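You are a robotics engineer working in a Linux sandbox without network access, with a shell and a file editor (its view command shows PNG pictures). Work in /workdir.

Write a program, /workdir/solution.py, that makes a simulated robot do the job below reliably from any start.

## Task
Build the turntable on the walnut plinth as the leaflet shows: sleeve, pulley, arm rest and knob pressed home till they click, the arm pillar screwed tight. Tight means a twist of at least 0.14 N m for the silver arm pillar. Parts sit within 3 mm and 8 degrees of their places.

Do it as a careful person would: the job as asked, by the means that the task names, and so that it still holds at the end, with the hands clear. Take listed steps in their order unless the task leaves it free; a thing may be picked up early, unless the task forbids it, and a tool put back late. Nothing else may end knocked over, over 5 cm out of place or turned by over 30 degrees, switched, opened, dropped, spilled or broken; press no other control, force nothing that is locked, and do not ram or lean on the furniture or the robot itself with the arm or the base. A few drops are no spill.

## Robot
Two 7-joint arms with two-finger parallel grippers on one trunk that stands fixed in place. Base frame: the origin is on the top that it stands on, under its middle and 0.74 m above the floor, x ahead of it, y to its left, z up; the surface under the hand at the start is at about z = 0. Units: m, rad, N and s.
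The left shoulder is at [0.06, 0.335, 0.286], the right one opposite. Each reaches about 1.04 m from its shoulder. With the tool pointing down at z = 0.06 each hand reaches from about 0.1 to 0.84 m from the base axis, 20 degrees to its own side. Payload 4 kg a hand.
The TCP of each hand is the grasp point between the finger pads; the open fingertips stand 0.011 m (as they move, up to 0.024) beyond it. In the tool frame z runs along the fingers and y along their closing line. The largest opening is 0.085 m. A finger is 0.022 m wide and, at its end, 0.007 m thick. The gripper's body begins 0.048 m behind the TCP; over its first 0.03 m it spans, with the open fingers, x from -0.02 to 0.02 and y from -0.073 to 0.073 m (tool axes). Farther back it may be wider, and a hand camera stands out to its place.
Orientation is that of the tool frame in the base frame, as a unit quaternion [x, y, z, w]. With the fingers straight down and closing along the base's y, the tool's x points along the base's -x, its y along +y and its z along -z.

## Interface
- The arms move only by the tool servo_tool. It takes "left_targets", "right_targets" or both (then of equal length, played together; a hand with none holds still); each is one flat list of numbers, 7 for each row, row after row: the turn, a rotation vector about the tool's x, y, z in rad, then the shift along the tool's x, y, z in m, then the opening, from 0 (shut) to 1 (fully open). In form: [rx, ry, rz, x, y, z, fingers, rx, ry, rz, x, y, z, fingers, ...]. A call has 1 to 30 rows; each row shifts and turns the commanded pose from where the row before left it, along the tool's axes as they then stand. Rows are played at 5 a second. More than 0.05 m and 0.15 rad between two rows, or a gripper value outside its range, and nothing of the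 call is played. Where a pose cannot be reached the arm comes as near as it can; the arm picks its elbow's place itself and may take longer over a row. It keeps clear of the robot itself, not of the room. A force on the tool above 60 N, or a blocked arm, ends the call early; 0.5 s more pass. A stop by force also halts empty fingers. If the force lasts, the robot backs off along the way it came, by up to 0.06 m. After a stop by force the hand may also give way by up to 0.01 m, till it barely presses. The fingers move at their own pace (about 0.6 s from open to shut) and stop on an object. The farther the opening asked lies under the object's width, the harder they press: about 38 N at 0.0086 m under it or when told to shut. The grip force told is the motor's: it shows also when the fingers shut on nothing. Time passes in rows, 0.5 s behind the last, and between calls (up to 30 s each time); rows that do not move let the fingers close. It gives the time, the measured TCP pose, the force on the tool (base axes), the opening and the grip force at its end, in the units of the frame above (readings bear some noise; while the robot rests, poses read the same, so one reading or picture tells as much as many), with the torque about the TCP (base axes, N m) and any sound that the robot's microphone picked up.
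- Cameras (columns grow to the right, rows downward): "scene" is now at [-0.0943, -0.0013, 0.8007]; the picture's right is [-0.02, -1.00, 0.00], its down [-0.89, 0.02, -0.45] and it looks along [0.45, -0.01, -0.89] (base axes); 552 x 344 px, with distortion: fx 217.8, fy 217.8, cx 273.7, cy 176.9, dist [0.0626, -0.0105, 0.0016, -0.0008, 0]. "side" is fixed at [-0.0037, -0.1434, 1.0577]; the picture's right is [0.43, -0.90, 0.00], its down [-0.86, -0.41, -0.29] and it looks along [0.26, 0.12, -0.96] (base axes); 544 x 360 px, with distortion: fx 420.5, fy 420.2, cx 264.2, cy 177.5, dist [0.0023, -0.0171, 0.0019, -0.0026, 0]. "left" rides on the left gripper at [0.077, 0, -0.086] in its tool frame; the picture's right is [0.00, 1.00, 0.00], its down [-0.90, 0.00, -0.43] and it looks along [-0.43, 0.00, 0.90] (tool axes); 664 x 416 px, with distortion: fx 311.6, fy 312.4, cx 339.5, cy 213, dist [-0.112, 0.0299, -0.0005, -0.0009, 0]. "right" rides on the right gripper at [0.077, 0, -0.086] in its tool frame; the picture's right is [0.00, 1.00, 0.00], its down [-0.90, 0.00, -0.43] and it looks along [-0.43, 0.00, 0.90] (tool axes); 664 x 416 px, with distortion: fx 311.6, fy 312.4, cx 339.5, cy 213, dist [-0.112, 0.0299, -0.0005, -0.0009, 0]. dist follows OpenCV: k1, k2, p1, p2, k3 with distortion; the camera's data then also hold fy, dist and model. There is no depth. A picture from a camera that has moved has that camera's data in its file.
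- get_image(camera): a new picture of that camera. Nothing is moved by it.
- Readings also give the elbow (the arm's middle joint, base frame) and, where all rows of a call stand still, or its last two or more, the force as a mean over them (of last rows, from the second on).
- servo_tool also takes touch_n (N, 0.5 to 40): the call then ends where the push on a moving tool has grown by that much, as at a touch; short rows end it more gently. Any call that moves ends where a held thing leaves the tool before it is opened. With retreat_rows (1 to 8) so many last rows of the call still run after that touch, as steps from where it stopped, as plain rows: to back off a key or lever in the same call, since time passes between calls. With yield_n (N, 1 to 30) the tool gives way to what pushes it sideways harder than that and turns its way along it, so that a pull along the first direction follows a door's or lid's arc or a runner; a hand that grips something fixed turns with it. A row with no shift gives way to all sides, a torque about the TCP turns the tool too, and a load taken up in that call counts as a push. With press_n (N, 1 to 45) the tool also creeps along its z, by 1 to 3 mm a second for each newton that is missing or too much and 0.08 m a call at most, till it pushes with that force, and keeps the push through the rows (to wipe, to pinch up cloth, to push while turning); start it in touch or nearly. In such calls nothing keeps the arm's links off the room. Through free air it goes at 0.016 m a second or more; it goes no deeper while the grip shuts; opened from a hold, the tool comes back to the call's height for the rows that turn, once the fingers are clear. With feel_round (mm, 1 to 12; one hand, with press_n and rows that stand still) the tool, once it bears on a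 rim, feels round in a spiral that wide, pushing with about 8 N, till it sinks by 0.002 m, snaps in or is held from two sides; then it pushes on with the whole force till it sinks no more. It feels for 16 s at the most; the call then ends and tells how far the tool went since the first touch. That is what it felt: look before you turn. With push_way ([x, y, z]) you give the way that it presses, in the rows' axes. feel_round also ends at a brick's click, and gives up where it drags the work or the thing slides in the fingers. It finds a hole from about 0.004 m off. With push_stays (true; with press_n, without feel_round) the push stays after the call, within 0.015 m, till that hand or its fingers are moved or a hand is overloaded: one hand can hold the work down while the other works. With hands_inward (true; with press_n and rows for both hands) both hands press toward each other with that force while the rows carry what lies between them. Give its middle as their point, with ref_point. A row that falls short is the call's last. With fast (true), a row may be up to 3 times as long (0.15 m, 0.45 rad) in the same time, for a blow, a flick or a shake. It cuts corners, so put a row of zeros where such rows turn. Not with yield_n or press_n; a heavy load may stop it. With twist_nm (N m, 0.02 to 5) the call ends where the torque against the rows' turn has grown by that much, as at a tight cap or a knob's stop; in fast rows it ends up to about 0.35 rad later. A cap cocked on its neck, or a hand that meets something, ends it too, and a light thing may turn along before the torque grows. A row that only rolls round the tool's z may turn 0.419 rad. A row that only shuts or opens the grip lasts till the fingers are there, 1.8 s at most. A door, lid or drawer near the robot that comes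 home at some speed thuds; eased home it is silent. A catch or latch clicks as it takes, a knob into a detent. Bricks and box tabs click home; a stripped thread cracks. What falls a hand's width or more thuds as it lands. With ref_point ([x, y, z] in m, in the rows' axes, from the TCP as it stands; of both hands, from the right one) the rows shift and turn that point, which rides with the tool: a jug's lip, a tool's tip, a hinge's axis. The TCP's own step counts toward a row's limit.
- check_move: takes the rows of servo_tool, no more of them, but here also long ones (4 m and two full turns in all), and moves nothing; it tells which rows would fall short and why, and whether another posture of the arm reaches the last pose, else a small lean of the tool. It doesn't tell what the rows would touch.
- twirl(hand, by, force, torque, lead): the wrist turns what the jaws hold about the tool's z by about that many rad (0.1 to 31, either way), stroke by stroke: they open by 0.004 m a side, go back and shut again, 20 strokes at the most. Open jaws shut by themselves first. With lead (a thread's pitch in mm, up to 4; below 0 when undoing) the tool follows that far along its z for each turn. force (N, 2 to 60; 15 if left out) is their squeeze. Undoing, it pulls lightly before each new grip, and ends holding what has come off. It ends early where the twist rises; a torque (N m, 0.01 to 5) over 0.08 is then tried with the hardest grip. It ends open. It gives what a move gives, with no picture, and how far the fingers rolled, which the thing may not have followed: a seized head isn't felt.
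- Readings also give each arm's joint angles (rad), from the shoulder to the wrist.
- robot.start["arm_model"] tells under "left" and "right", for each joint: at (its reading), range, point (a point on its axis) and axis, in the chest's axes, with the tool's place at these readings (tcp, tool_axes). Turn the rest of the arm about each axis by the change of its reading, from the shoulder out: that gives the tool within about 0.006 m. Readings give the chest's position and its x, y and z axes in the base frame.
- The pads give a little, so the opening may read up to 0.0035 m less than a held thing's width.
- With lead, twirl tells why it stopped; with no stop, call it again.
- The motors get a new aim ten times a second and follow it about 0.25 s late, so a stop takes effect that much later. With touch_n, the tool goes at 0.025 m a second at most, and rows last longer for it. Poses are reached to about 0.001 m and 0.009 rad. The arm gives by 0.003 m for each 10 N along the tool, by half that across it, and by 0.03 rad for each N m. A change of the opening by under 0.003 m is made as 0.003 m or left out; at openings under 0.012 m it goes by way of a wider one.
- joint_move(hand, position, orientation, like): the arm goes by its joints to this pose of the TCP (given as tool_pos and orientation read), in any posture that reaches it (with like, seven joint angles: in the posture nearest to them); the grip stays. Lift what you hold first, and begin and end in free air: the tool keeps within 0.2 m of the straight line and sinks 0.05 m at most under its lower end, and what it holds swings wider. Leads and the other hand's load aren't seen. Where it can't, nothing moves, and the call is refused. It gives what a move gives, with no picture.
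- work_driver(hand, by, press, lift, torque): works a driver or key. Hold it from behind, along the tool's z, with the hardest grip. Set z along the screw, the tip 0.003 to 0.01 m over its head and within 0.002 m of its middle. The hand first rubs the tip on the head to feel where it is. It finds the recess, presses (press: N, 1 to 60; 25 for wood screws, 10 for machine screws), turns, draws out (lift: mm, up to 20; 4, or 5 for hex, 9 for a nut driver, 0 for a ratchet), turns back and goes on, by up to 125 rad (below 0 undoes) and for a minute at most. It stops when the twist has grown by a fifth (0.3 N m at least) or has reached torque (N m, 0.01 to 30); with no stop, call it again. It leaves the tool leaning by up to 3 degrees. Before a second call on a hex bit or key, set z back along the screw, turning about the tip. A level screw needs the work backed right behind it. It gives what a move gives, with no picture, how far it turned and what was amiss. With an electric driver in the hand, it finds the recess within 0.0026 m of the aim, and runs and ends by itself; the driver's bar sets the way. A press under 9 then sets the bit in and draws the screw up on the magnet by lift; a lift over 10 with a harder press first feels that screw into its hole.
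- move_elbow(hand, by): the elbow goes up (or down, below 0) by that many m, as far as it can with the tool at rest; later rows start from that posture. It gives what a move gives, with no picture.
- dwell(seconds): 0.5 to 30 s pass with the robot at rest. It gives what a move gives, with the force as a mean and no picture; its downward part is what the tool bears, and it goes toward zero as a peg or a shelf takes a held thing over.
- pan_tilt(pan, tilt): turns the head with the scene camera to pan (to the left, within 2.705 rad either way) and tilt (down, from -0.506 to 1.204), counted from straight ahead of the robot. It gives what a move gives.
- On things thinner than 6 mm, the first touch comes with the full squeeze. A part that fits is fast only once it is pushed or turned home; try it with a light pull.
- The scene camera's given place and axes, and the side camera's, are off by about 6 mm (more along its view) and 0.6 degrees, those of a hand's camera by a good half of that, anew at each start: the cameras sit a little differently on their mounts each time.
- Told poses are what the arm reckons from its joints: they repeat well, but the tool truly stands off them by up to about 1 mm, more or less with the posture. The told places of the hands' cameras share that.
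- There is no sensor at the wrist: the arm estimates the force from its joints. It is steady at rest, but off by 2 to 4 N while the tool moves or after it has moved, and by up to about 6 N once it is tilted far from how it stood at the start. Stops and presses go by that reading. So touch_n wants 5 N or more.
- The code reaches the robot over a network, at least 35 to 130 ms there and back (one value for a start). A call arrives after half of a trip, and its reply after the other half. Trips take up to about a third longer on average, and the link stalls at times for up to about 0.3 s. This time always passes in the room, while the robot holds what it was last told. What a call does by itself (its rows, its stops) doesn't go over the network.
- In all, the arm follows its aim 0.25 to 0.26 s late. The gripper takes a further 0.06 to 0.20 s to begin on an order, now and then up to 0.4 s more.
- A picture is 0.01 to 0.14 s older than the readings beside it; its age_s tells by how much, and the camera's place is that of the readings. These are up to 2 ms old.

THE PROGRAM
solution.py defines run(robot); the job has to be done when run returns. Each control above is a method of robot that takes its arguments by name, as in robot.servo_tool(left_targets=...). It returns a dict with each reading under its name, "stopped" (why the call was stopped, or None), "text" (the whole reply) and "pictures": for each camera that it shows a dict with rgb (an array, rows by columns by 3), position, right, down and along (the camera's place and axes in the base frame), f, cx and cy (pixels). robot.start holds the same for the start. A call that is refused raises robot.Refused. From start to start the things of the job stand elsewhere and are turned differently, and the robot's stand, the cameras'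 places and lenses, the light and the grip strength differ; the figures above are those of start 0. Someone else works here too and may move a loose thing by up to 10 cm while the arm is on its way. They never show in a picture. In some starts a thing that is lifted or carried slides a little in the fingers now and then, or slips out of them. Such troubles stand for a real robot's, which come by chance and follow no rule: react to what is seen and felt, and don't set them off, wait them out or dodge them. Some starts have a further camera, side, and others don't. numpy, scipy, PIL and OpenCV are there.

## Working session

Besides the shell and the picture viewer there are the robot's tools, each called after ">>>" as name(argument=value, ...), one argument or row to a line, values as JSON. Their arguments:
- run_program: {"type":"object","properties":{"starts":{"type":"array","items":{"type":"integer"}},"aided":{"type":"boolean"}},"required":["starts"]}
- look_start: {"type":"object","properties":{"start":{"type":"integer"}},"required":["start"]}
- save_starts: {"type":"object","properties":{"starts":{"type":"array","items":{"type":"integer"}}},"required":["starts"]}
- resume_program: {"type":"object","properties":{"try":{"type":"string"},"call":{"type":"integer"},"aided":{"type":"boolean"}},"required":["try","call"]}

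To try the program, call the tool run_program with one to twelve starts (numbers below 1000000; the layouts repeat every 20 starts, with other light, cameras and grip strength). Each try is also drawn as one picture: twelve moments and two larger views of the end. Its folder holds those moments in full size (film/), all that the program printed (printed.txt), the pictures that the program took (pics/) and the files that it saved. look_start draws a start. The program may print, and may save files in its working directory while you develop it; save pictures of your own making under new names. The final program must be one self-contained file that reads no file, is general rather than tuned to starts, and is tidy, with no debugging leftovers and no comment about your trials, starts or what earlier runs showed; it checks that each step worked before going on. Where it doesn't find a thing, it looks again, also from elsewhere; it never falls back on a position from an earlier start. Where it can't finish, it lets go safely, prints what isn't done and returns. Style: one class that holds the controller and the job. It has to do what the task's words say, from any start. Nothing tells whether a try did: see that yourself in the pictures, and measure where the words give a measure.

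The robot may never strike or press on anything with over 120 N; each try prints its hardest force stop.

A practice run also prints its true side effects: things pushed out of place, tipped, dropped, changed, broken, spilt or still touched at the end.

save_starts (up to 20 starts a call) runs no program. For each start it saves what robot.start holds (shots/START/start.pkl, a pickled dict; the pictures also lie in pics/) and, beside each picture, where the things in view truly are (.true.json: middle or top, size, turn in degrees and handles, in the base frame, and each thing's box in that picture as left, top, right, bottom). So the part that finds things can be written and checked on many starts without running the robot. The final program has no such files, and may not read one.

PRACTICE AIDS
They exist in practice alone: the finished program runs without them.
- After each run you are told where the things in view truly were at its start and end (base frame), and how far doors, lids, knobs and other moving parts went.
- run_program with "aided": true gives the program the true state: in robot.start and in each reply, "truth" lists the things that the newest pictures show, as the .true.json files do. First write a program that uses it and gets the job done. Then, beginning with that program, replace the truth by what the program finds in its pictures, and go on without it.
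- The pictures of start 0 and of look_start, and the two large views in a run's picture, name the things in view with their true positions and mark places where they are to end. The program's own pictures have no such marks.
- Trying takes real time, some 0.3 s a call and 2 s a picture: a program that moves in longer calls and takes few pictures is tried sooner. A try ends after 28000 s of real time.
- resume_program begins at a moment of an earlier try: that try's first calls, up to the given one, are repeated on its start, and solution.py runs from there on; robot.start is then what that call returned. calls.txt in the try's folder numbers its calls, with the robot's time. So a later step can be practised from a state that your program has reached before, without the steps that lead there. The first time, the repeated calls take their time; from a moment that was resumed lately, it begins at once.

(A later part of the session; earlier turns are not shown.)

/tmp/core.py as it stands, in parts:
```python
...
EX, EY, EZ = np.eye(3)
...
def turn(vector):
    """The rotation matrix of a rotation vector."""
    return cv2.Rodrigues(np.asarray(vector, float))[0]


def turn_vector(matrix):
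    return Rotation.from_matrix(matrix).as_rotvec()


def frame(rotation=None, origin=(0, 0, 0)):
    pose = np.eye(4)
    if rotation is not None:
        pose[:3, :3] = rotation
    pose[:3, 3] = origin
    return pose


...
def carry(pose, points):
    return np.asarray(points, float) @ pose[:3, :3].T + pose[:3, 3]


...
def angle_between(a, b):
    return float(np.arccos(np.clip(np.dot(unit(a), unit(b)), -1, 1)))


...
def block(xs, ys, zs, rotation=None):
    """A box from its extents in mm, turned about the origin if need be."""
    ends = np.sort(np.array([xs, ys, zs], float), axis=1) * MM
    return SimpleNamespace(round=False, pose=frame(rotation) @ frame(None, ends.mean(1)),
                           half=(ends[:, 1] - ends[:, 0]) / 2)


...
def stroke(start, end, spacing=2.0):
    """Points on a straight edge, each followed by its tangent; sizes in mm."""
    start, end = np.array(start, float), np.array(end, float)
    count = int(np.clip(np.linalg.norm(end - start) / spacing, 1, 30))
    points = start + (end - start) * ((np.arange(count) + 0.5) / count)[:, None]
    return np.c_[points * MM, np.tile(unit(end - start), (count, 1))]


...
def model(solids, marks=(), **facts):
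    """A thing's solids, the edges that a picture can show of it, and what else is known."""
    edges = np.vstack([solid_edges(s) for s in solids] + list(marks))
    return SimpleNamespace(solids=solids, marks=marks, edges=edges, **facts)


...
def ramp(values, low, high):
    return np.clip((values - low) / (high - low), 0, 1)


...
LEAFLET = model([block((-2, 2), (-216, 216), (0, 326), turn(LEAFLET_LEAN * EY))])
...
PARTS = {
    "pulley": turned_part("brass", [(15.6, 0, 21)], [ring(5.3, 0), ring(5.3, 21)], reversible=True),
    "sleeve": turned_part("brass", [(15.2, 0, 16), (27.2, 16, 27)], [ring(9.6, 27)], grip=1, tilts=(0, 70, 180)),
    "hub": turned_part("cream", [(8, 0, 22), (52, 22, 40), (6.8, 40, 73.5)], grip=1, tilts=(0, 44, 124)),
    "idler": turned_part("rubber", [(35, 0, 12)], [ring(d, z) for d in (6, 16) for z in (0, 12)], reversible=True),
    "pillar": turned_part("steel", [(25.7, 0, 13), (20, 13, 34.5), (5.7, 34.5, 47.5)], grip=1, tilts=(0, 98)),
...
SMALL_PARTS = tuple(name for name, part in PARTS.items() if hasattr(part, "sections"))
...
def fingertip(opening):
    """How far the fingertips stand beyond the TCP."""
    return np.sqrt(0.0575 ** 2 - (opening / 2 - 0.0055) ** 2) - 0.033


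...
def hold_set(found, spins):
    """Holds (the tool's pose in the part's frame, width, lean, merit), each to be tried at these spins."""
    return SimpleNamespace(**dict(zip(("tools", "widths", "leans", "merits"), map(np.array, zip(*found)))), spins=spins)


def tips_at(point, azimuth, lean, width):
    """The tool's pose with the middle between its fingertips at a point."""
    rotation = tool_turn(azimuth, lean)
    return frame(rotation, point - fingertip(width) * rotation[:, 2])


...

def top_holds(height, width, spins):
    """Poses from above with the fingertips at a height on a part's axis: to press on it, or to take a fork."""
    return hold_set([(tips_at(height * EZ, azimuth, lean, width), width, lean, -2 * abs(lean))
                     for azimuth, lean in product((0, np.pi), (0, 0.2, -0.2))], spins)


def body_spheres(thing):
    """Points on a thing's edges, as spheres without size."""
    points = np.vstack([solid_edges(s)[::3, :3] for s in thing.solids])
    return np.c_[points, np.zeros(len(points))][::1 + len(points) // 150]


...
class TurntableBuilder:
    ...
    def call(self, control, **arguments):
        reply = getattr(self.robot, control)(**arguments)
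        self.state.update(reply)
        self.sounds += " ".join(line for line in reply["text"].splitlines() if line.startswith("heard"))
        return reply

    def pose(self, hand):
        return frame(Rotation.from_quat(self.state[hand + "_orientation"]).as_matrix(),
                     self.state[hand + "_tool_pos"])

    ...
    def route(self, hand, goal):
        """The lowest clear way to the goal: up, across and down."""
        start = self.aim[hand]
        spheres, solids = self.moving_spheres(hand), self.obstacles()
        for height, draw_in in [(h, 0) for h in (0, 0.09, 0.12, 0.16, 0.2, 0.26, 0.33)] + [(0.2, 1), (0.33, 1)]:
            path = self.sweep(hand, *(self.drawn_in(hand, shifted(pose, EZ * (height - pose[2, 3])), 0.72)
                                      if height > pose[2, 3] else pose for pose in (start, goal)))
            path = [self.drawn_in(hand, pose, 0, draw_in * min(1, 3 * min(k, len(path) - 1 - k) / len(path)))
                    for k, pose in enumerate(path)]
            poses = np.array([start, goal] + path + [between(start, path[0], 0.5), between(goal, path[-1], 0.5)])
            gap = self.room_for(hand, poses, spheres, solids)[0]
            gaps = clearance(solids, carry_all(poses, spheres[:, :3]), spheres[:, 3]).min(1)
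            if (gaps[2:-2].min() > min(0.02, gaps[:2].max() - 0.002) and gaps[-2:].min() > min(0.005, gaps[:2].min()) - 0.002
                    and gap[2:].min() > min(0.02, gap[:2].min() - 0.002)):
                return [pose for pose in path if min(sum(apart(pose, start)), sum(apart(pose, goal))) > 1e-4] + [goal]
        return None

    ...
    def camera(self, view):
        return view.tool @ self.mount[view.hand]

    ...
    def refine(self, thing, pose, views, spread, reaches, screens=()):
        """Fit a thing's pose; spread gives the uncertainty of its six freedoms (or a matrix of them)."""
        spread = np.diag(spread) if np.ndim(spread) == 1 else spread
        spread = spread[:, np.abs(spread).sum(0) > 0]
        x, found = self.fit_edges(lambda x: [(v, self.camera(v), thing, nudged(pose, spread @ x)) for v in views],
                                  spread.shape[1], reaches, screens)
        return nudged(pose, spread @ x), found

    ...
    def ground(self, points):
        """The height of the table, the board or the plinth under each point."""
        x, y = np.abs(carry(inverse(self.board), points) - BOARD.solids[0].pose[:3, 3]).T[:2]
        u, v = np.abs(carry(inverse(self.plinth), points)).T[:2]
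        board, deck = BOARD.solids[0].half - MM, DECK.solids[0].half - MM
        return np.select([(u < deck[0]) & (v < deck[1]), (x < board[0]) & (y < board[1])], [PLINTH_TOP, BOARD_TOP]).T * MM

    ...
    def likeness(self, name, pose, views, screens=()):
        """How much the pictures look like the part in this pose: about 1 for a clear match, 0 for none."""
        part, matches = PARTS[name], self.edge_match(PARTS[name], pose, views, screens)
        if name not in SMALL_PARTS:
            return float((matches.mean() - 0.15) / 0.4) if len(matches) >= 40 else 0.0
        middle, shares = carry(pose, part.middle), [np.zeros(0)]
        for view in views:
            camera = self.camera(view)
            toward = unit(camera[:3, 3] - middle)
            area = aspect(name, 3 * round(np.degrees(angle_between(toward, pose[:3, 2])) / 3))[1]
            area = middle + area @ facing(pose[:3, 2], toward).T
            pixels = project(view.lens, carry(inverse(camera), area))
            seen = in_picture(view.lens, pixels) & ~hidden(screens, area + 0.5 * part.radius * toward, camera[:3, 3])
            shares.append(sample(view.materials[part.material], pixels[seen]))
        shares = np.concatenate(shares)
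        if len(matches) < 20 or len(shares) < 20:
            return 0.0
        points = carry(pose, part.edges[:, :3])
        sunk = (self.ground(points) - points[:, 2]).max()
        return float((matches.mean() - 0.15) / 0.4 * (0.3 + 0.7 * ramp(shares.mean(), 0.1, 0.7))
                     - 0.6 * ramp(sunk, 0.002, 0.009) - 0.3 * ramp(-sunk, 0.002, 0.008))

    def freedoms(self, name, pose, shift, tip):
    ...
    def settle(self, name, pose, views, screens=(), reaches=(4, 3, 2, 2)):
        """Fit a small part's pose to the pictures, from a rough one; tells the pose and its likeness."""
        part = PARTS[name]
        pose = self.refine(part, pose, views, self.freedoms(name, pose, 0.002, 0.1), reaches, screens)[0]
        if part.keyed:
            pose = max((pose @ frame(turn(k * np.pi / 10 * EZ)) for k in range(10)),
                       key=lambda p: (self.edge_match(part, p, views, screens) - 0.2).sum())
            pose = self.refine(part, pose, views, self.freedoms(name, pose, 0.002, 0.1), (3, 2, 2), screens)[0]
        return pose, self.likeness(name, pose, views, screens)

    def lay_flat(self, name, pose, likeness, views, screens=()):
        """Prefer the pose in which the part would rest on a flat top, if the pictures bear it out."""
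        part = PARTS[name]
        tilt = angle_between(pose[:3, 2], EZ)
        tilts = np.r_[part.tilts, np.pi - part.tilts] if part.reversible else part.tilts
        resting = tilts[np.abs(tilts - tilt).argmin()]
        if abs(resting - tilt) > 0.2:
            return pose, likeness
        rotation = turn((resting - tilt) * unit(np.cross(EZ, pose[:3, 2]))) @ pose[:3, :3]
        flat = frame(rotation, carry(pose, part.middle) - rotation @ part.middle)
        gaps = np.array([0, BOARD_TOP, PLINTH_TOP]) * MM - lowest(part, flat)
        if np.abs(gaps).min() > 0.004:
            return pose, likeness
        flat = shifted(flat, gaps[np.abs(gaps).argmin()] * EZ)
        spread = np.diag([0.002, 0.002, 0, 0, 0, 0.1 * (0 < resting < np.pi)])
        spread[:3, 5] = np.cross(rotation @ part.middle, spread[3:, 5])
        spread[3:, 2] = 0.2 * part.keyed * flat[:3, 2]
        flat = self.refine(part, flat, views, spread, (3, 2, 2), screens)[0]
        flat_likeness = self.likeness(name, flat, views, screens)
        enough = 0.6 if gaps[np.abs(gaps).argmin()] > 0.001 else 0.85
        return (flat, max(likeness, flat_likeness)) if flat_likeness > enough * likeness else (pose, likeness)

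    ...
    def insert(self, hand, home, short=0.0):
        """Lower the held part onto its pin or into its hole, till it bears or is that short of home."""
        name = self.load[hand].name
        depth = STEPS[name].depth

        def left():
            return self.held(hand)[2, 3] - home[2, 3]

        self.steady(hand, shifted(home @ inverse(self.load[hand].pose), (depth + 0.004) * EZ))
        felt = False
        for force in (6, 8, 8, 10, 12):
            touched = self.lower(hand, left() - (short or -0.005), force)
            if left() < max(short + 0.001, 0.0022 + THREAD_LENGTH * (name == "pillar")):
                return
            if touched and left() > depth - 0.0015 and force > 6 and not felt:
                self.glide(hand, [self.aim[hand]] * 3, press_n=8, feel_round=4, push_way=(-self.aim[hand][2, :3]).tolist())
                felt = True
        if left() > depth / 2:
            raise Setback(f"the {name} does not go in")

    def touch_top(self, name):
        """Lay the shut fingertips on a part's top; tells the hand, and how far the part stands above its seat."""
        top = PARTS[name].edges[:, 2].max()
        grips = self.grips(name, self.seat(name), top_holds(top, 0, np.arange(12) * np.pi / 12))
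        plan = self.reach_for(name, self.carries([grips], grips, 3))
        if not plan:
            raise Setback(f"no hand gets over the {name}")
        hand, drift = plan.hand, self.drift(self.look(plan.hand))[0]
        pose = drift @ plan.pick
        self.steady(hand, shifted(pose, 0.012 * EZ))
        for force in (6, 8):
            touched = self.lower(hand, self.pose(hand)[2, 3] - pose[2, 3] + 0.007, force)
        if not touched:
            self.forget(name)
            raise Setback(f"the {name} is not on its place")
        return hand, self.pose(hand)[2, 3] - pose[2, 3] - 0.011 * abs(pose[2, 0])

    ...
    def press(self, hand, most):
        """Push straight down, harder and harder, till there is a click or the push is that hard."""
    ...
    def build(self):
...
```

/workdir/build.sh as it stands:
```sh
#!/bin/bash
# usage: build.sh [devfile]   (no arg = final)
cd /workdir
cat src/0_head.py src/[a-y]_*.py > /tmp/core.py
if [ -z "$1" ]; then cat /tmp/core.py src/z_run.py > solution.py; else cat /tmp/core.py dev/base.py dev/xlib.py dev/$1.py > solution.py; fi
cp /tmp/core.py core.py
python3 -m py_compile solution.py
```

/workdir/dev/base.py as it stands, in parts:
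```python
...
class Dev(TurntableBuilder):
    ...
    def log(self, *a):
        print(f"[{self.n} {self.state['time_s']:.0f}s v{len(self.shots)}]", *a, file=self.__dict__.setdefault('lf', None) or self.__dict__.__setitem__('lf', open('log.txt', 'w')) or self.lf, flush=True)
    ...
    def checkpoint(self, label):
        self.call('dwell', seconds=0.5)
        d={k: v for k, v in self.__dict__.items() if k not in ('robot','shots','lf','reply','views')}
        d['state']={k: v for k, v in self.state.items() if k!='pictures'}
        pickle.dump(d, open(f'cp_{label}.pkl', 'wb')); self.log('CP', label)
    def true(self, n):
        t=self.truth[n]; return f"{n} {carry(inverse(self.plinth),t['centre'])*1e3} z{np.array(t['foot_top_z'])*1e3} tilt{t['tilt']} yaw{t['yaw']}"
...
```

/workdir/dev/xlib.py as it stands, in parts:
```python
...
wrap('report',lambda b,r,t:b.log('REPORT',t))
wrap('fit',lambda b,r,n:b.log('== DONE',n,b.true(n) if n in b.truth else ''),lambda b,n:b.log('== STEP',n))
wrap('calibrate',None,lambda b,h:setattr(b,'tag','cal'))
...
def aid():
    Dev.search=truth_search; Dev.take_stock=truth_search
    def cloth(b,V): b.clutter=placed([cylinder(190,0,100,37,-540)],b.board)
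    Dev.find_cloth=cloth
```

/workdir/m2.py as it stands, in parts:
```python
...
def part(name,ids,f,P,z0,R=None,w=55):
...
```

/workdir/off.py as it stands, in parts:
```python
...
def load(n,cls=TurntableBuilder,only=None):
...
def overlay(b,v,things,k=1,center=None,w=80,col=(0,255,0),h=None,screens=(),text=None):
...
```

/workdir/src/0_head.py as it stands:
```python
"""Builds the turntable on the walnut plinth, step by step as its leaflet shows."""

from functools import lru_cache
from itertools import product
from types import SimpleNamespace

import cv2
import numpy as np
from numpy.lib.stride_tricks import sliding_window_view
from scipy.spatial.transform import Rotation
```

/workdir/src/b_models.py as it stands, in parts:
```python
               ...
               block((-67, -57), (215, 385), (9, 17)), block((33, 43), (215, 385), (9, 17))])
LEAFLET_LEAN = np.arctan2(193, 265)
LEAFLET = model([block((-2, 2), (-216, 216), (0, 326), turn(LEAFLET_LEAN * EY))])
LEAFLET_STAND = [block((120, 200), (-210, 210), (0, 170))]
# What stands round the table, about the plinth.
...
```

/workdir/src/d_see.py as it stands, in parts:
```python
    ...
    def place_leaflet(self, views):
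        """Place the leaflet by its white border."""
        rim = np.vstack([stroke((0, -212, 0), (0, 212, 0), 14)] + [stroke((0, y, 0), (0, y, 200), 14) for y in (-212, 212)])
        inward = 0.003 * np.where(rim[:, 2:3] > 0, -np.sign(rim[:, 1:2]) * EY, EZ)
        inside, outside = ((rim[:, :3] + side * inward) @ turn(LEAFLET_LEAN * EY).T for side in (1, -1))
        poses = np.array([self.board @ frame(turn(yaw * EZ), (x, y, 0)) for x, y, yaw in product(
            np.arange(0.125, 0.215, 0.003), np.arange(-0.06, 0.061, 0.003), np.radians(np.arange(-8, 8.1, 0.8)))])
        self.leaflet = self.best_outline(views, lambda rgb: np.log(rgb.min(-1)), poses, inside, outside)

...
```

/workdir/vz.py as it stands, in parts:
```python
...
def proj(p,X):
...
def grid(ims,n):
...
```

View /workdir/runs/019_start0/film.png

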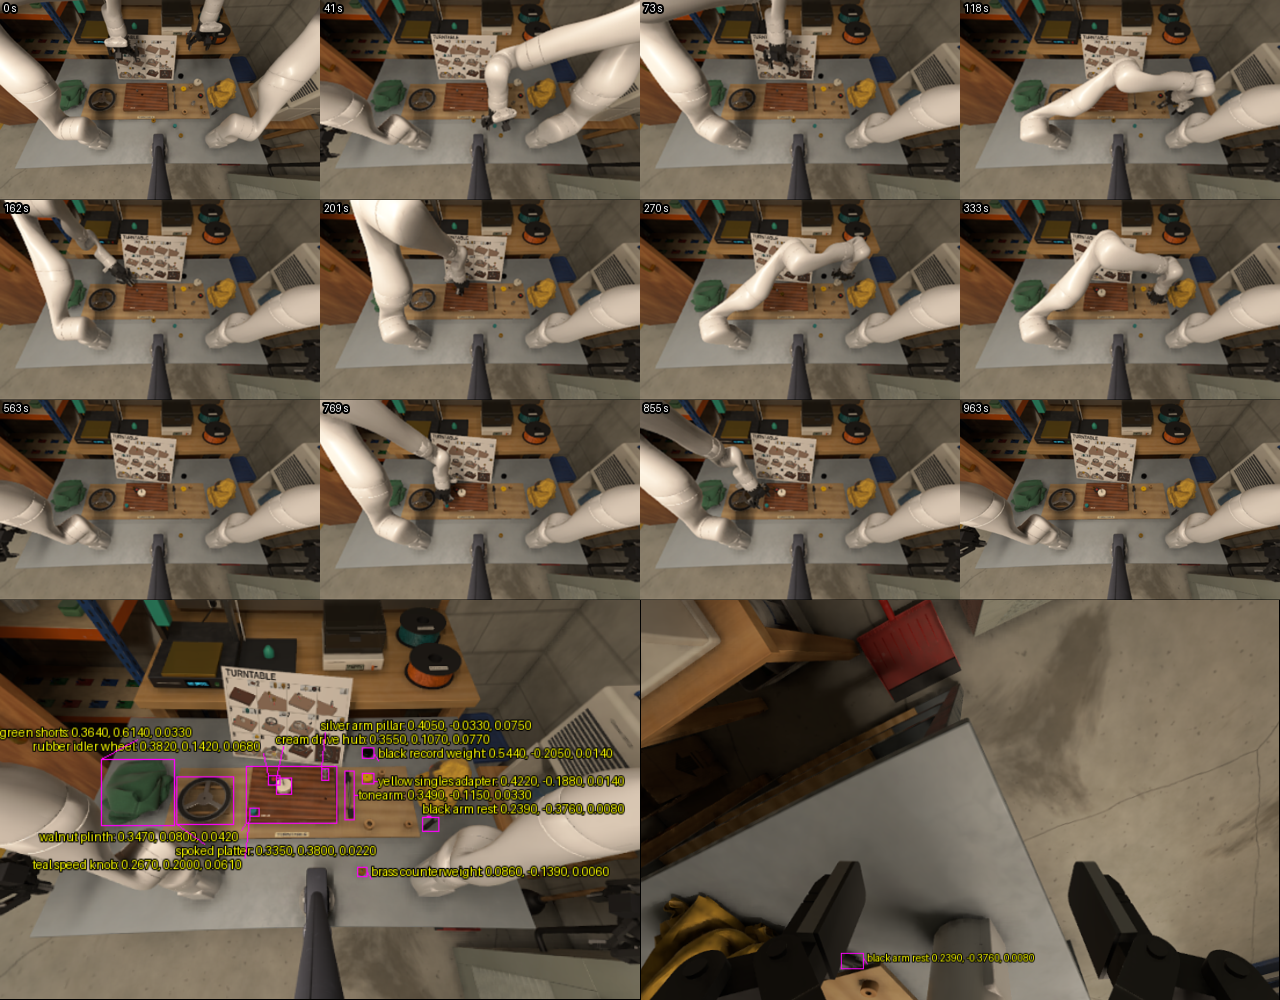

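```bash
cd /workdir && sed -n '131,175p' runs/019_start0/log.txt | cut -c1-170; sed -n '66,76p;183,192p' runs/019_start0/calls.txt | cut -c1-200; ls runs/002_start0 v
```

```text
[338 552s v62] plinth [ 0.34 -0.6   0.  ] plinth [-0.12  0.36 42.  ] z[ 9. 75.] tilt0 yaw-90.0
[344 558s v64] inspect knob err[-0.1  0.2  0.4] tilt3/0
[348 567s v64] plan knob 6 l2.1/11>11 [ 1.8  0.  33.1] 0
[349 567s v65] drift [-0.   0.1  0.1] 0.6
[352 570s v65] lower19.3/6 l [-75.3 117.1  95.3] F [0.1, -0.1, 2.7] w 0.0 stopped in row 6 (left hand): touch
[353 572s v65] lower9.4/8 l [-74.3 116.9  94.9] F [-0.5, -0.2, 3.4] w 0.0 stopped in row 3 (left hand): touch
[353 572s v65] proud knob -0.1
[359 578s v65] pressed 50 maxF 49.3 
[364 589s v65] plan knob 6 l2.1/11>11 [ 1.8  0.  33.1] 0
[365 589s v66] drift [-0.1  0.1  0. ] 0.58
[369 593s v66] lower19.4/6 l [-76.  117.6  95.5] F [-0.4, 1.0, 1.1] w 0.0 stopped in row 6 (left hand): touch
[370 594s v66] lower9.7/8 l [-75.4 117.1  95.1] F [0.4, 1.5, 2.4] w 0.0 stopped in row 3 (left hand): touch
[370 594s v66] proud knob 0.1
[376 601s v66] pressed 50 maxF 50.1 
[377 602s v66] REPORT knob: the knob does not click
[384 608s v68] plinth [-0.06 -0.08  0.  ] plinth [-0.06  0.44 42.  ] z[ 9. 75.] tilt0 yaw-90.0
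[390 613s v70] inspect knob err[-0.1 -0.   0. ] tilt3/0
[394 622s v70] plan knob 6 l2.1/11>11 [ 1.8  0.  33.1] 0
[395 622s v71] drift [ 0.  0. -0.] 0.59
[399 627s v71] lower18.5/6 l [-75.3 116.8  95.2] F [0.9, -0.1, 0.8] w 0.0 stopped in row 6 (left hand): touch
[400 628s v71] lower9.4/8 l [-75.2 116.8  95.1] F [0.6, 0.4, 1.1] w 0.0 stopped in row 3 (left hand): touch
[400 628s v71] proud knob 0.2
[407 636s v71] pressed 50 maxF 52.2 
[412 646s v71] plan knob 6 l2.1/11>11 [ 1.8  0.  33.1] 0
[413 646s v72] drift [ 0.1  0.  -0. ] 0.59
[417 650s v72] lower19.0/6 l [-74.6 116.7  95. ] F [-0.6, -0.4, 1.8] w 0.0 stopped in row 6 (left hand): touch
[418 652s v72] lower9.3/8 l [-74.1 116.4  94.7] F [1.4, 0.8, 4.0] w 0.0 stopped in row 3 (left hand): touch
[418 652s v72] proud knob -0.2
[425 660s v72] pressed 50 maxF 50.6 
[426 661s v72] REPORT knob: the knob does not click
[433 668s v74] plinth [0.06 0.24 0.  ] plinth [-0.13  0.19 42.  ] z[ 9. 75.] tilt0 yaw-90.0
[439 674s v76] inspect knob err[-0.2  0.1 -0.3] tilt3/0
[443 685s v76] plan knob 6 l2.1/11>11 [ 1.8  0.  33.1] 0
[444 685s v77] drift [-0.1 -0.2 -0. ] 0.62
[448 689s v77] lower19.7/6 l [-75.7 116.9  95.2] F [0.8, -0.2, 1.7] w 0.0 stopped in row 5 (left hand): touch
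[449 690s v77] lower9.5/8 l [-74.9 116.   95.1] F [0.6, 0.0, 2.9] w 0.0 stopped in row 3 (left hand): touch
[449 690s v77] proud knob 0.2
[456 699s v77] pressed 50 maxF 50.6 
[461 709s v77] plan knob 6 l2.1/11>11 [ 1.8  0.  33.1] 0
[462 709s v78] drift [ 0.4  0.1 -0. ] 0.57
[466 713s v78] lower19.0/6 l [-75.  117.6  95.3] F [-0.7, 0.7, 0.6] w 0.0 stopped in row 6 (left hand): touch
[467 714s v78] lower9.6/8 l [-74.9 117.7  95.2] F [-0.7, 0.6, 2.4] w 0.0 stopped in row 3 (left hand): touch
[467 714s v78] proud knob 0.3
[474 722s v78] pressed 50 maxF 50.4 
[475 724s v78] REPORT knob: the knob does not click
66 83.0 s check_move
67 87.0 s servo_tool
68 87.0 s get_image
69 87.1 s check_move
70 88.3 s servo_tool
71 88.3 s get_image
72 88.5 s check_move
73 92.1 s servo_tool
74 92.2 s get_image
75 92.4 s check_move
76 97.2 s servo_tool
183 239.1 s get_image
184 240.9 s get_image
185 241.2 s check_move
186 243.3 s servo_tool
187 243.3 s get_image
188 243.4 s check_move
189 247.6 s servo_tool
190 247.6 s get_image
191 248.7 s check_move
192 254.0 s servo_tool
runs/002_start0:
calls.txt
film
film.png
pics
printed.txt
shots.pkl
solution.py

v:
a.png
b.png
c.png
sc0.png
sc1.png
sc2.png
```

```bash
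cd /workdir && cat > t8.py <<'E'
from off import *
b,V=load((19,0),only=lambda i,s:i in(18,19,20,21,22,38,39,40,41,59))
print('leaflet',b.leaflet[:3,3],np.degrees(turn_vector(b.leaflet[:3,:3])), 'centre', carry(b.leaflet,(0.0965,0,0.1325)))
for i in (19,20,21,22,38,39,40,41):
    v=V[i]; print(i,v.hand,v.n,v.tool[:3,3],'az',np.degrees(np.arctan2(-v.tool[1,0],-v.tool[0,0])).round(),'lean',np.degrees(np.arccos(-v.tool[2,2])).round(),v.q,v.truth['leaflet']['centre'],v.truth['leaflet']['size'],v.truth['leaflet']['yaw'])
ims=[overlay(b,V[i],[(LEAFLET,b.leaflet)],0.6) for i in (19,20,21,39,40,41)]
cv2.imwrite('v/a.png',grid(ims,3))
E
python3 t8.py
```

```text
leaflet [0.52 0.09 0.  ] [ 0.    0.   -1.68] centre [0.62 0.09 0.13]
19 left 68 [0.63 0.36 0.24] az -163.0 lean 0.0 [ 0.09  0.68  0.3   1.11 -0.19  1.38 -0.12] [0.613, 0.087, 0.133] [0.42, 0.193, 0.265] -92.0
20 left 71 [0.63 0.45 0.24] az -163.0 lean 0.0 [-0.06  0.72  0.33  1.05 -0.21  1.41  0.05] [0.613, 0.087, 0.133] [0.42, 0.193, 0.265] -92.0
21 left 74 [ 0.45 -0.09  0.24] az 152.0 lean 0.0 [ 0.87  0.68  0.1   1.09 -0.06  1.37 -0.3 ] [0.605, 0.026, 0.133] [0.42, 0.193, 0.265] -94.0
22 left 77 [0.27 0.45 0.21] az 62.0 lean 17.0 [-1.34  0.29 -0.82  2.03  0.05  1.17  2.55] [0.605, 0.026, 0.133] [0.42, 0.193, 0.265] -94.0
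38 left 183 [ 0.44 -0.29  0.11] az 0.0 lean 14.0 [ 1.03  1.16 -0.34  0.59  0.55  1.35  1.88] [0.605, 0.026, 0.133] [0.42, 0.193, 0.265] -94.0
39 left 187 [ 0.54 -0.21  0.08] az 15.0 lean 15.0 [ 0.87  1.16 -0.29  0.67  0.54  1.27  1.76] [0.607, 0.028, 0.133] [0.42, 0.193, 0.265] -94.0
40 left 190 [ 0.51 -0.17  0.09] az 135.0 lean 0.0 [ 0.81  1.09 -0.07  0.75  0.06  1.31 -0.08] [0.601, 0.096, 0.133] [0.42, 0.193, 0.265] -98.0
41 left 197 [ 0.45 -0.29  0.1 ] az 165.0 lean 15.0 [ 1.07  1.09 -0.03  0.74  0.24  1.13 -0.9 ] [0.601, 0.096, 0.133] [0.42, 0.193, 0.265] -98.0
```

View /workdir/v/a.png

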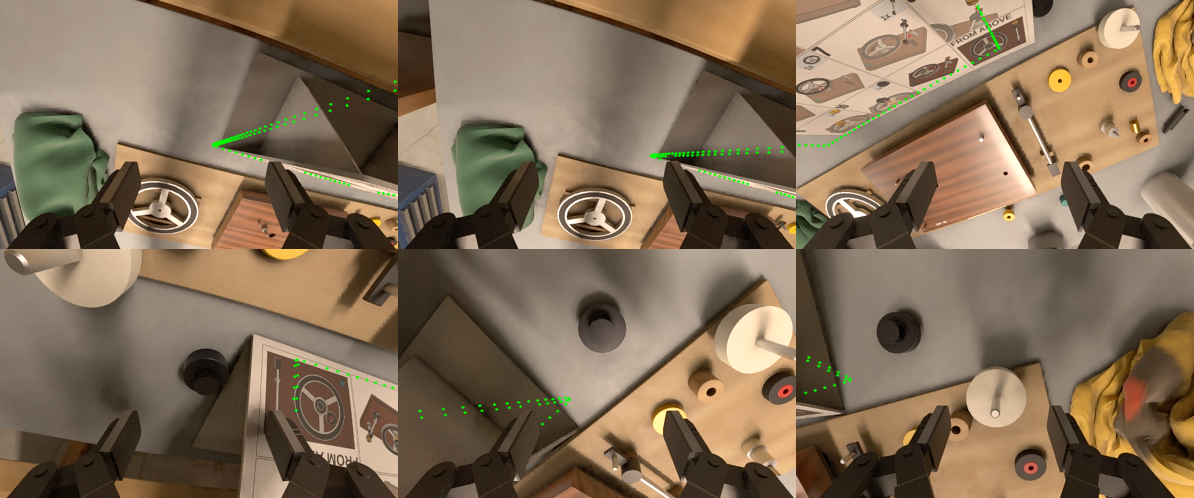

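```bash
cd /workdir && cat > t8.py <<'E'
from off import *
b,V=load((19,0),only=lambda i,s:True)
print([(v.id,v.hand[0],(b.camera(v)[:3,3]).round(2).tolist()) for v in V[:23]])
ims=[overlay(b,V[i],[(LEAFLET,b.leaflet)],1) for i in (19,20,13,2)]
cv2.imwrite('v/a.png',grid(ims,2))
E
python3 t8.py
```

```text
[(0, 'r', [0.32, 0.04, 0.4]), (1, 'r', [0.22, 0.02, 0.29]), (2, 'r', [0.37, 0.16, 0.32]), (3, 'r', [0.34, -0.04, 0.32]), (4, 'r', [0.41, -0.11, 0.31]), (5, 'r', [0.59, -0.29, 0.31]), (6, 'r', [0.71, -0.25, 0.32]), (7, 'r', [0.31, -0.2, 0.33]), (8, 'r', [0.44, -0.31, 0.31]), (9, 'r', [0.04, -0.11, 0.31]), (10, 'r', [0.04, -0.01, 0.31]), (11, 'r', [0.14, -0.52, 0.32]), (12, 'r', [0.25, -0.5, 0.31]), (13, 'l', [0.31, 0.12, 0.4]), (14, 'l', [0.19, 0.2, 0.3]), (15, 'l', [0.45, 0.07, 0.37]), (16, 'l', [0.33, 0.08, 0.32]), (17, 'l', [0.35, 0.41, 0.32]), (18, 'l', [0.25, 0.53, 0.33]), (19, 'l', [0.71, 0.38, 0.33]), (20, 'l', [0.71, 0.47, 0.33]), (21, 'l', [0.52, -0.13, 0.33]), (22, 'l', [0.25, 0.41, 0.32])]
```

View /workdir/v/a.png

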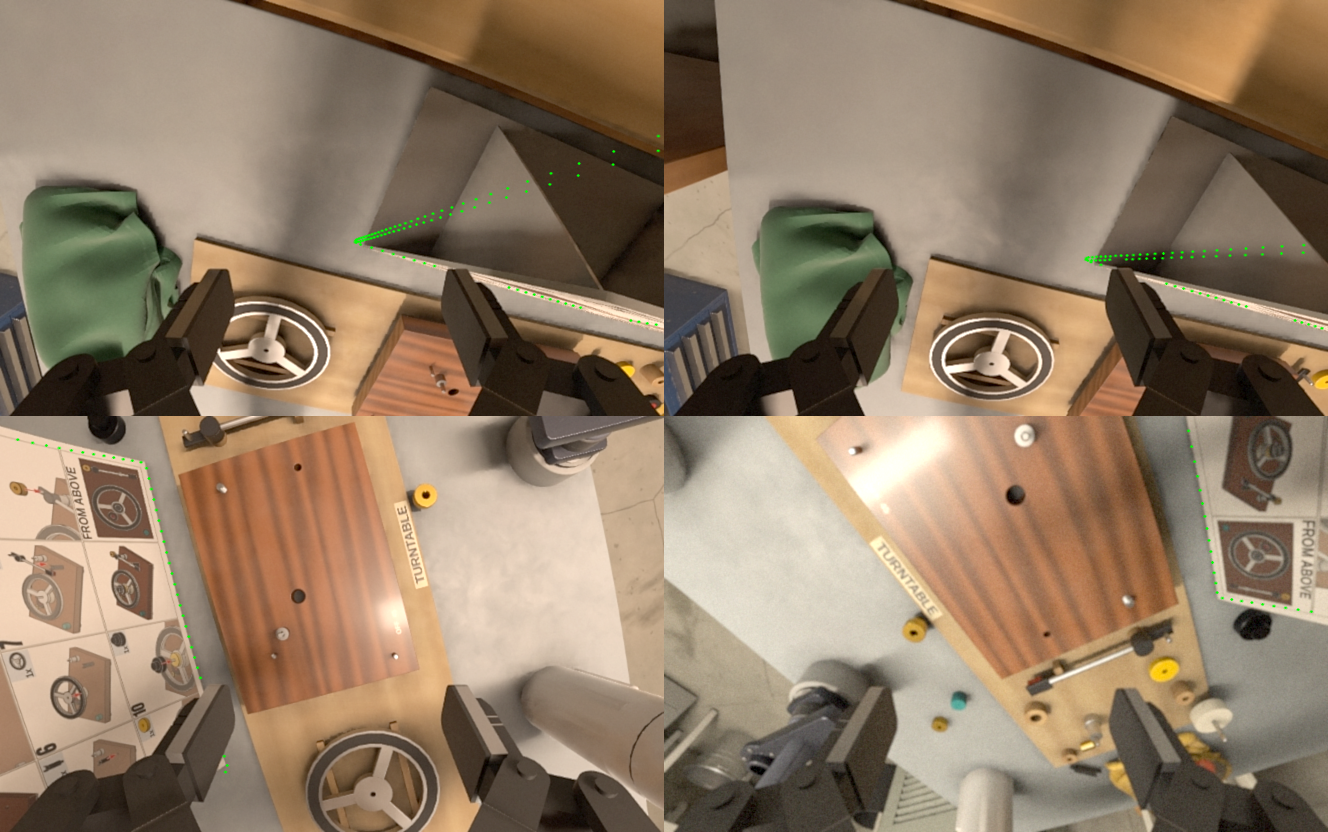

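```bash
cd /workdir && cat > t8.py <<'E'
from off import *
b,V=load((19,0),only=lambda i,s:i<21)
for lean in (24,26,28,30,32):
    L=model([block((0,2),(-210,210),(0,265/np.cos(np.radians(lean))))])
    p0=b.leaflet@frame(turn(np.radians(lean)*EY))
    sp=np.diag([0.004,0.004,0.001,0,0,0.01]); sp[3:,4]=0.03*b.leaflet[:3,1]
    p,f=b.refine(L,p0,V[:21],sp,(12,10,8,5,3,2,2))
    print(lean,f,p[:3,3]*1e3,np.degrees(angle_between(p[:3,2],EZ)))
L=model([block((0,2),(-210,210),(0,300))])
B=model([block((0,193),(-210,210),(0,2))])
ims=[overlay(b,V[i],[(L,p),(B,frame(b.leaflet[:3,:3],p[:3,3]*(1,1,0)),(0,0,255))],1) for i in (19,6,13,5)]
cv2.imwrite('v/a.png',grid(ims,2))
import json
for k in range(20):
    for t in json.load(open(f'shots/{k}/pics/000_scene.true.json'))['things']:
        if 'leaflet' in t['name']: l=t
        if 'plinth' in t['name']: pl=t
    print(k,l['size'],(np.array(l['centre'])-pl['centre']),l['yaw'],pl['yaw'],end=' | ')
E
python3 t8.py
```

```text
24 0.5917525773195876 [518.48  90.24   2.85] 27.848415611673598
26 0.735655737704918 [517.12  90.29   4.68] 29.12938435814957
28 0.7186858316221766 [517.15  90.42   4.73] 29.32261594466674
30 0.7270833333333333 [517.17  90.24   4.67] 29.85496904176881
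32 0.7223382045929019 [517.15  90.25   4.68] 29.86526723169341
0 [0.42, 0.193, 0.265] [0.27 0.01 0.09] -92.0 -90.0 | 1 [0.42, 0.193, 0.265] [0.25 0.01 0.09] -91.0 -90.0 | 2 [0.42, 0.193, 0.265] [ 0.24 -0.01  0.09] -90.0 -90.0 | 3 [0.42, 0.193, 0.265] [0.25 0.03 0.09] -93.0 -90.0 | 4 [0.42, 0.193, 0.265] [ 0.26 -0.    0.09] -89.0 -90.0 | 5 [0.42, 0.193, 0.265] [0.26 0.01 0.09] -86.0 -90.0 | 6 [0.42, 0.193, 0.265] [0.26 0.02 0.09] -91.0 -90.0 | 7 [0.42, 0.193, 0.265] [ 0.26 -0.    0.09] -90.0 -88.0 | 8 [0.42, 0.193, 0.265] [0.25 0.01 0.09] -91.0 -90.0 | 9 [0.42, 0.193, 0.265] [0.25 0.01 0.09] -90.0 -90.0 | 10 [0.42, 0.193, 0.265] [0.27 0.01 0.09] -90.0 -90.0 | 11 [0.42, 0.193, 0.265] [0.26 0.01 0.09] -92.0 -90.0 | 12 [0.42, 0.193, 0.265] [ 0.26 -0.01  0.09] -92.0 -90.0 | 13 [0.42, 0.193, 0.265] [0.26 0.02 0.09] -89.0 -90.0 | 14 [0.42, 0.193, 0.265] [0.26 0.02 0.09] -93.0 -90.0 | 15 [0.42, 0.193, 0.265] [0.25 0.01 0.09] -91.0 -90.0 | 16 [0.42, 0.193, 0.265] [ 0.25 -0.02  0.09] -87.0 -90.0 | 17 [0.42, 0.193, 0.265] [ 0.26 -0.01  0.09] -87.0 -90.0 | 18 [0.42, 0.193, 0.265] [ 0.27 -0.02  0.09] -90.0 -90.0 | 19 [0.42, 0.193, 0.265] [0.26 0.   0.09] -90.0 -90.0 | 
```

View /workdir/v/a.png

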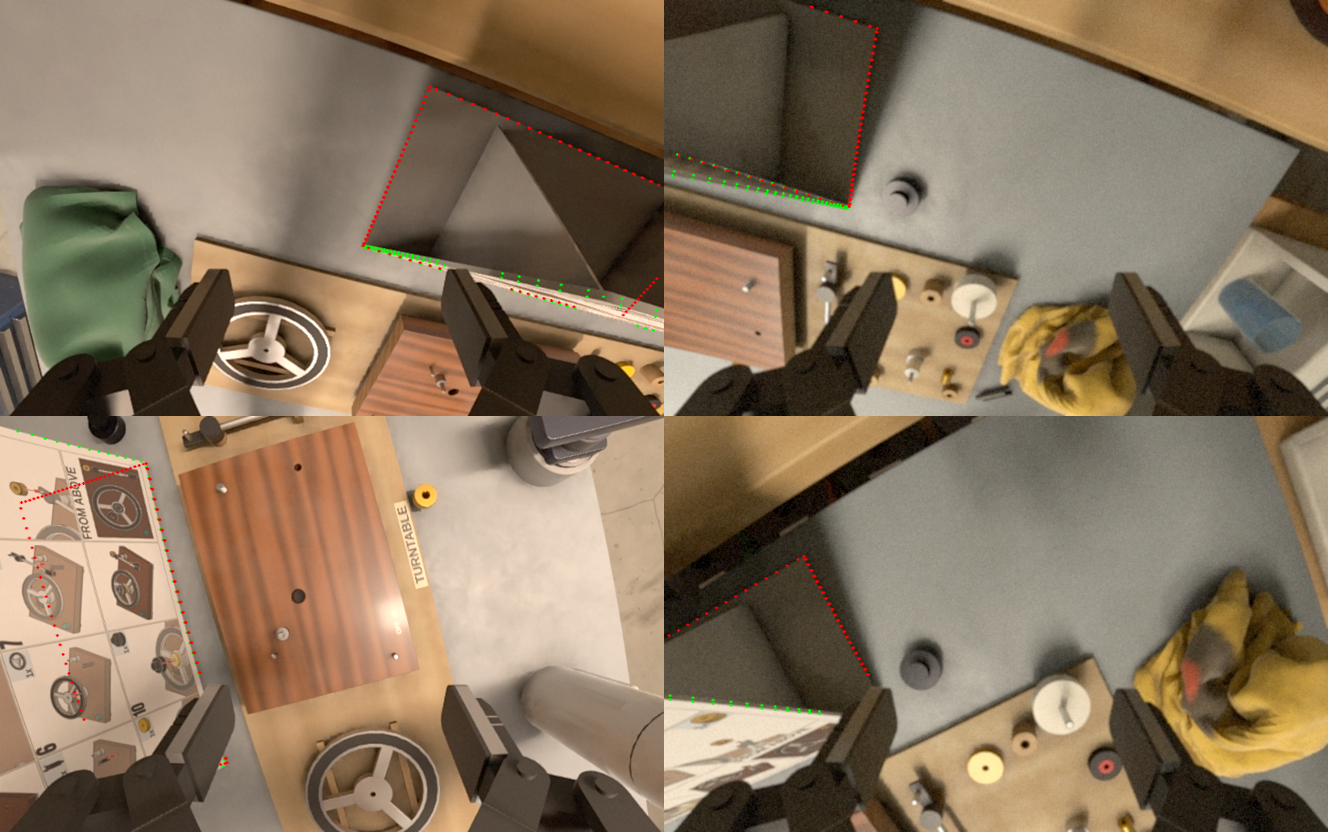

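```bash
cd /workdir && python3 - <<'E'
p='src/b_models.py'; s=open(p).read()
s=s.replace('''LEAFLET_LEAN = np.arctan2(193, 265)
LEAFLET = model([block((-2, 2), (-216, 216), (0, 326), turn(LEAFLET_LEAN * EY))])
LEAFLET_STAND = [block((120, 200), (-210, 210), (0, 170))]''','''LEAFLET_LEAN = np.radians(30)
LEAFLET = model([block((-2, 0), (-210, 210), (4, 305), turn(LEAFLET_LEAN * EY))])
LEAFLET_STAND = [block((0, 193), (-210, 210), (0, 5)), block((45, 110), (-170, 170), (0, 80)),
                 block((110, 193), (-210, 210), (0, 190))]''')
open(p,'w').write(s)
p='src/d_see.py'; s=open(p).read()
s=s.replace("stroke((0, -212, 0), (0, 212, 0), 14)] + [stroke((0, y, 0), (0, y, 200), 14) for y in (-212, 212)]","stroke((-2, -210, 4), (-2, 210, 4), 14)] + [stroke((-2, y, 5), (-2, y, 200), 14) for y in (-210, 210)]").replace("np.where(rim[:, 2:3] > 0,","np.where(rim[:, 2:3] > 0.005,")
open(p,'w').write(s)
E
./build.sh a1
cat > t8.py <<'E'
from off import *
S=pickle.load(open('runs/002_start0/shots.pkl','rb'))
print(type(S),len(S)); 
for i,s in enumerate(S): print(i,{k:v for k,v in s.items() if k in('tag','name','camera')} if isinstance(s,dict) else s[0])
b,V=load((19,0),only=lambda i,s:i in(54,55,56,57,58,62,63))
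c=np.array([0.146,-0.106,0.009]); k=np.array([0.267,0.2,0.061])
ims=[overlay(b,V[i],[],5,c if i<57 else k+(0,0,0.02*(i==57)),35,text=str(i)) for i in (54,55,56,57,62,63)]
cv2.imwrite('v/a.png',grid(ims,3))
E
python3 t8.py
```

```text
<class 'list'> 12
0 {'tag': 'leaf'}
1 {'tag': 'leaf'}
2 {'tag': 'leaf'}
3 {'tag': 'leaf'}
4 {'tag': 'leaf'}
5 {'tag': 'leaf'}
6 {'tag': 'leaf'}
7 {'tag': 'leaf'}
8 {'tag': 'leaf'}
9 {'tag': 'leaf'}
10 {'tag': 'leaf'}
11 {'tag': 'leaf'}
```

View /workdir/v/a.png

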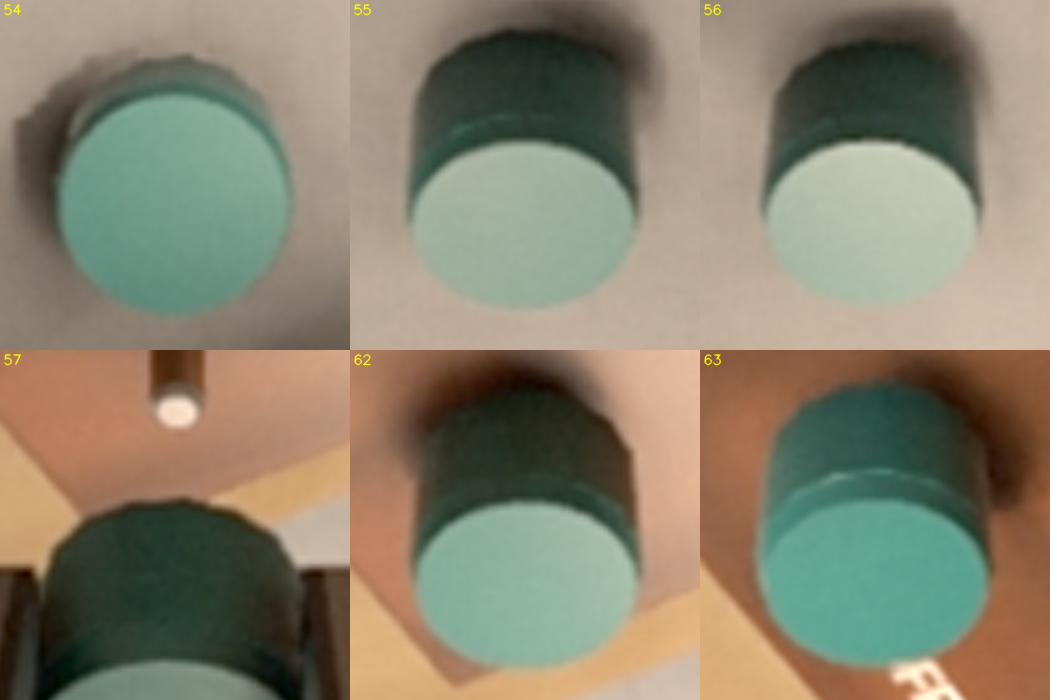

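```bash
cd /workdir && python3 - <<'E'
p='src/b_models.py'; s=open(p).read()
old=s[s.index('def top_holds'):s.index('def body_spheres')]
new='''def top_holds(height, width, spins):
    """Poses from above with the fingertips at a height on a part's axis: to take a fork or, shut, to press.

    Fingers that lean press with their lower edge."""
    return hold_set([(tips_at(height * EZ, azimuth, lean, width) @ frame(None, 0.0105 * np.sign(lean) * (width == 0) * -EX),
                      width, lean, -5 * abs(lean)) for azimuth, lean in product((0, np.pi), (0, 0.2, -0.2))], spins)


'''
s=s.replace(old,new); open(p,'w').write(s)
p='src/g_hands.py'; s=open(p).read()
s=s.replace(" - pose[2, 3] - 0.011 * abs(pose[2, 0])"," - pose[2, 3]")
s=s.replace('''        for force in (6, 8, 8, 10, 12):''','''        for force in (6, 8, 10, 12, 15):''').replace("left() > depth - 0.0015 and force > 6","left() > depth - 0.0025 and force > 6")
open(p,'w').write(s)
p='src/e_find.py'; s=open(p).read()
s=s.replace('''        points = carry(pose, part.edges[:, :3])
        sunk = (self.ground(points) - points[:, 2]).max()
        return float((matches.mean() - 0.15) / 0.4 * (0.3 + 0.7 * ramp(shares.mean(), 0.1, 0.7))
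                     - 0.6 * ramp(sunk, 0.002, 0.009) - 0.3 * ramp(-sunk, 0.002, 0.008))
''','''        return float((matches.mean() - 0.15) / 0.4 * (0.3 + 0.7 * ramp(shares.mean(), 0.1, 0.7)))

    def credit(self, name, pose, views, screens=()):
        """A loose part's likeness, less what speaks against a pose that is sunk in the ground or floats over it."""
        points = carry(pose, PARTS[name].edges[:, :3])
        sunk = (self.ground(points) - points[:, 2]).max()
        return (self.likeness(name, pose, views, screens)
                - 0.6 * ramp(sunk, 0.002, 0.009) - 0.3 * ramp(-sunk, 0.002, 0.008) * (name in SMALL_PARTS))
''')
s=s.replace("return pose, self.likeness(name, pose, views, screens)","return pose, self.credit(name, pose, views, screens)").replace("flat_likeness = self.likeness(","flat_likeness = self.credit(")
open(p,'w').write(s)
p='dev/base.py'; s=open(p).read()
s=s.replace("        self.call('dwell', seconds=0.5)\n","").replace("not in ('robot','shots','lf','reply','views')","not in ('robot','shots','lf','reply','views','said')").replace("self.log('CP', label)","open('cps.txt','a').write(f'{label} {self.n}\\n')")
open(p,'w').write(s)
p='dev/xlib.py'; s=open(p).read()
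s=s.replace("lambda b,n:b.log('== STEP',n))","lambda b,n:(b.log('== STEP',n),b.checkpoint(n)))")
open(p,'w').write(s)
E
cat resume.sh; cat > dev/a1.py <<'E'
def main(b):
    aid()
    if b.resumed: b.get_bearings=lambda:None; f=b.fit; b.fit=lambda n: n in b.fitted or f(n)
    b.build()
E
./build.sh a1; python3 - <<'E'
import sys; sys.path.insert(0,'/workdir')
from core import *
w=top_holds(0.018,0,np.zeros(1))
for t in w.tools: print(carry(t,[(x,0,fingertip(0)) for x in(-0.011,0.011)]).round(4).tolist())
E
```

```text
#!/bin/bash
# usage: resume.sh rundir label devname
cd /workdir; ./build.sh $3
python3 - <<P
import pickle,base64,zlib
raw=open('runs/$1/cp_$2.pkl','rb').read()
open('solution.py','a').write('\nCP=%r\n'%base64.b64encode(zlib.compress(raw)).decode())
print('call',pickle.loads(raw)['n'])
P
[[0.011, 0.0, 0.018], [-0.011, 0.0, 0.018]]
[[0.0211, 0.0, 0.0223], [-0.0005, 0.0, 0.0179]]
[[0.0005, 0.0, 0.0179], [-0.0211, 0.0, 0.0223]]
[[-0.011, 0.0, 0.018], [0.011, -0.0, 0.018]]
[[-0.0211, 0.0, 0.0223], [0.0005, -0.0, 0.0179]]
[[-0.0005, 0.0, 0.0179], [0.0211, -0.0, 0.0223]]
```

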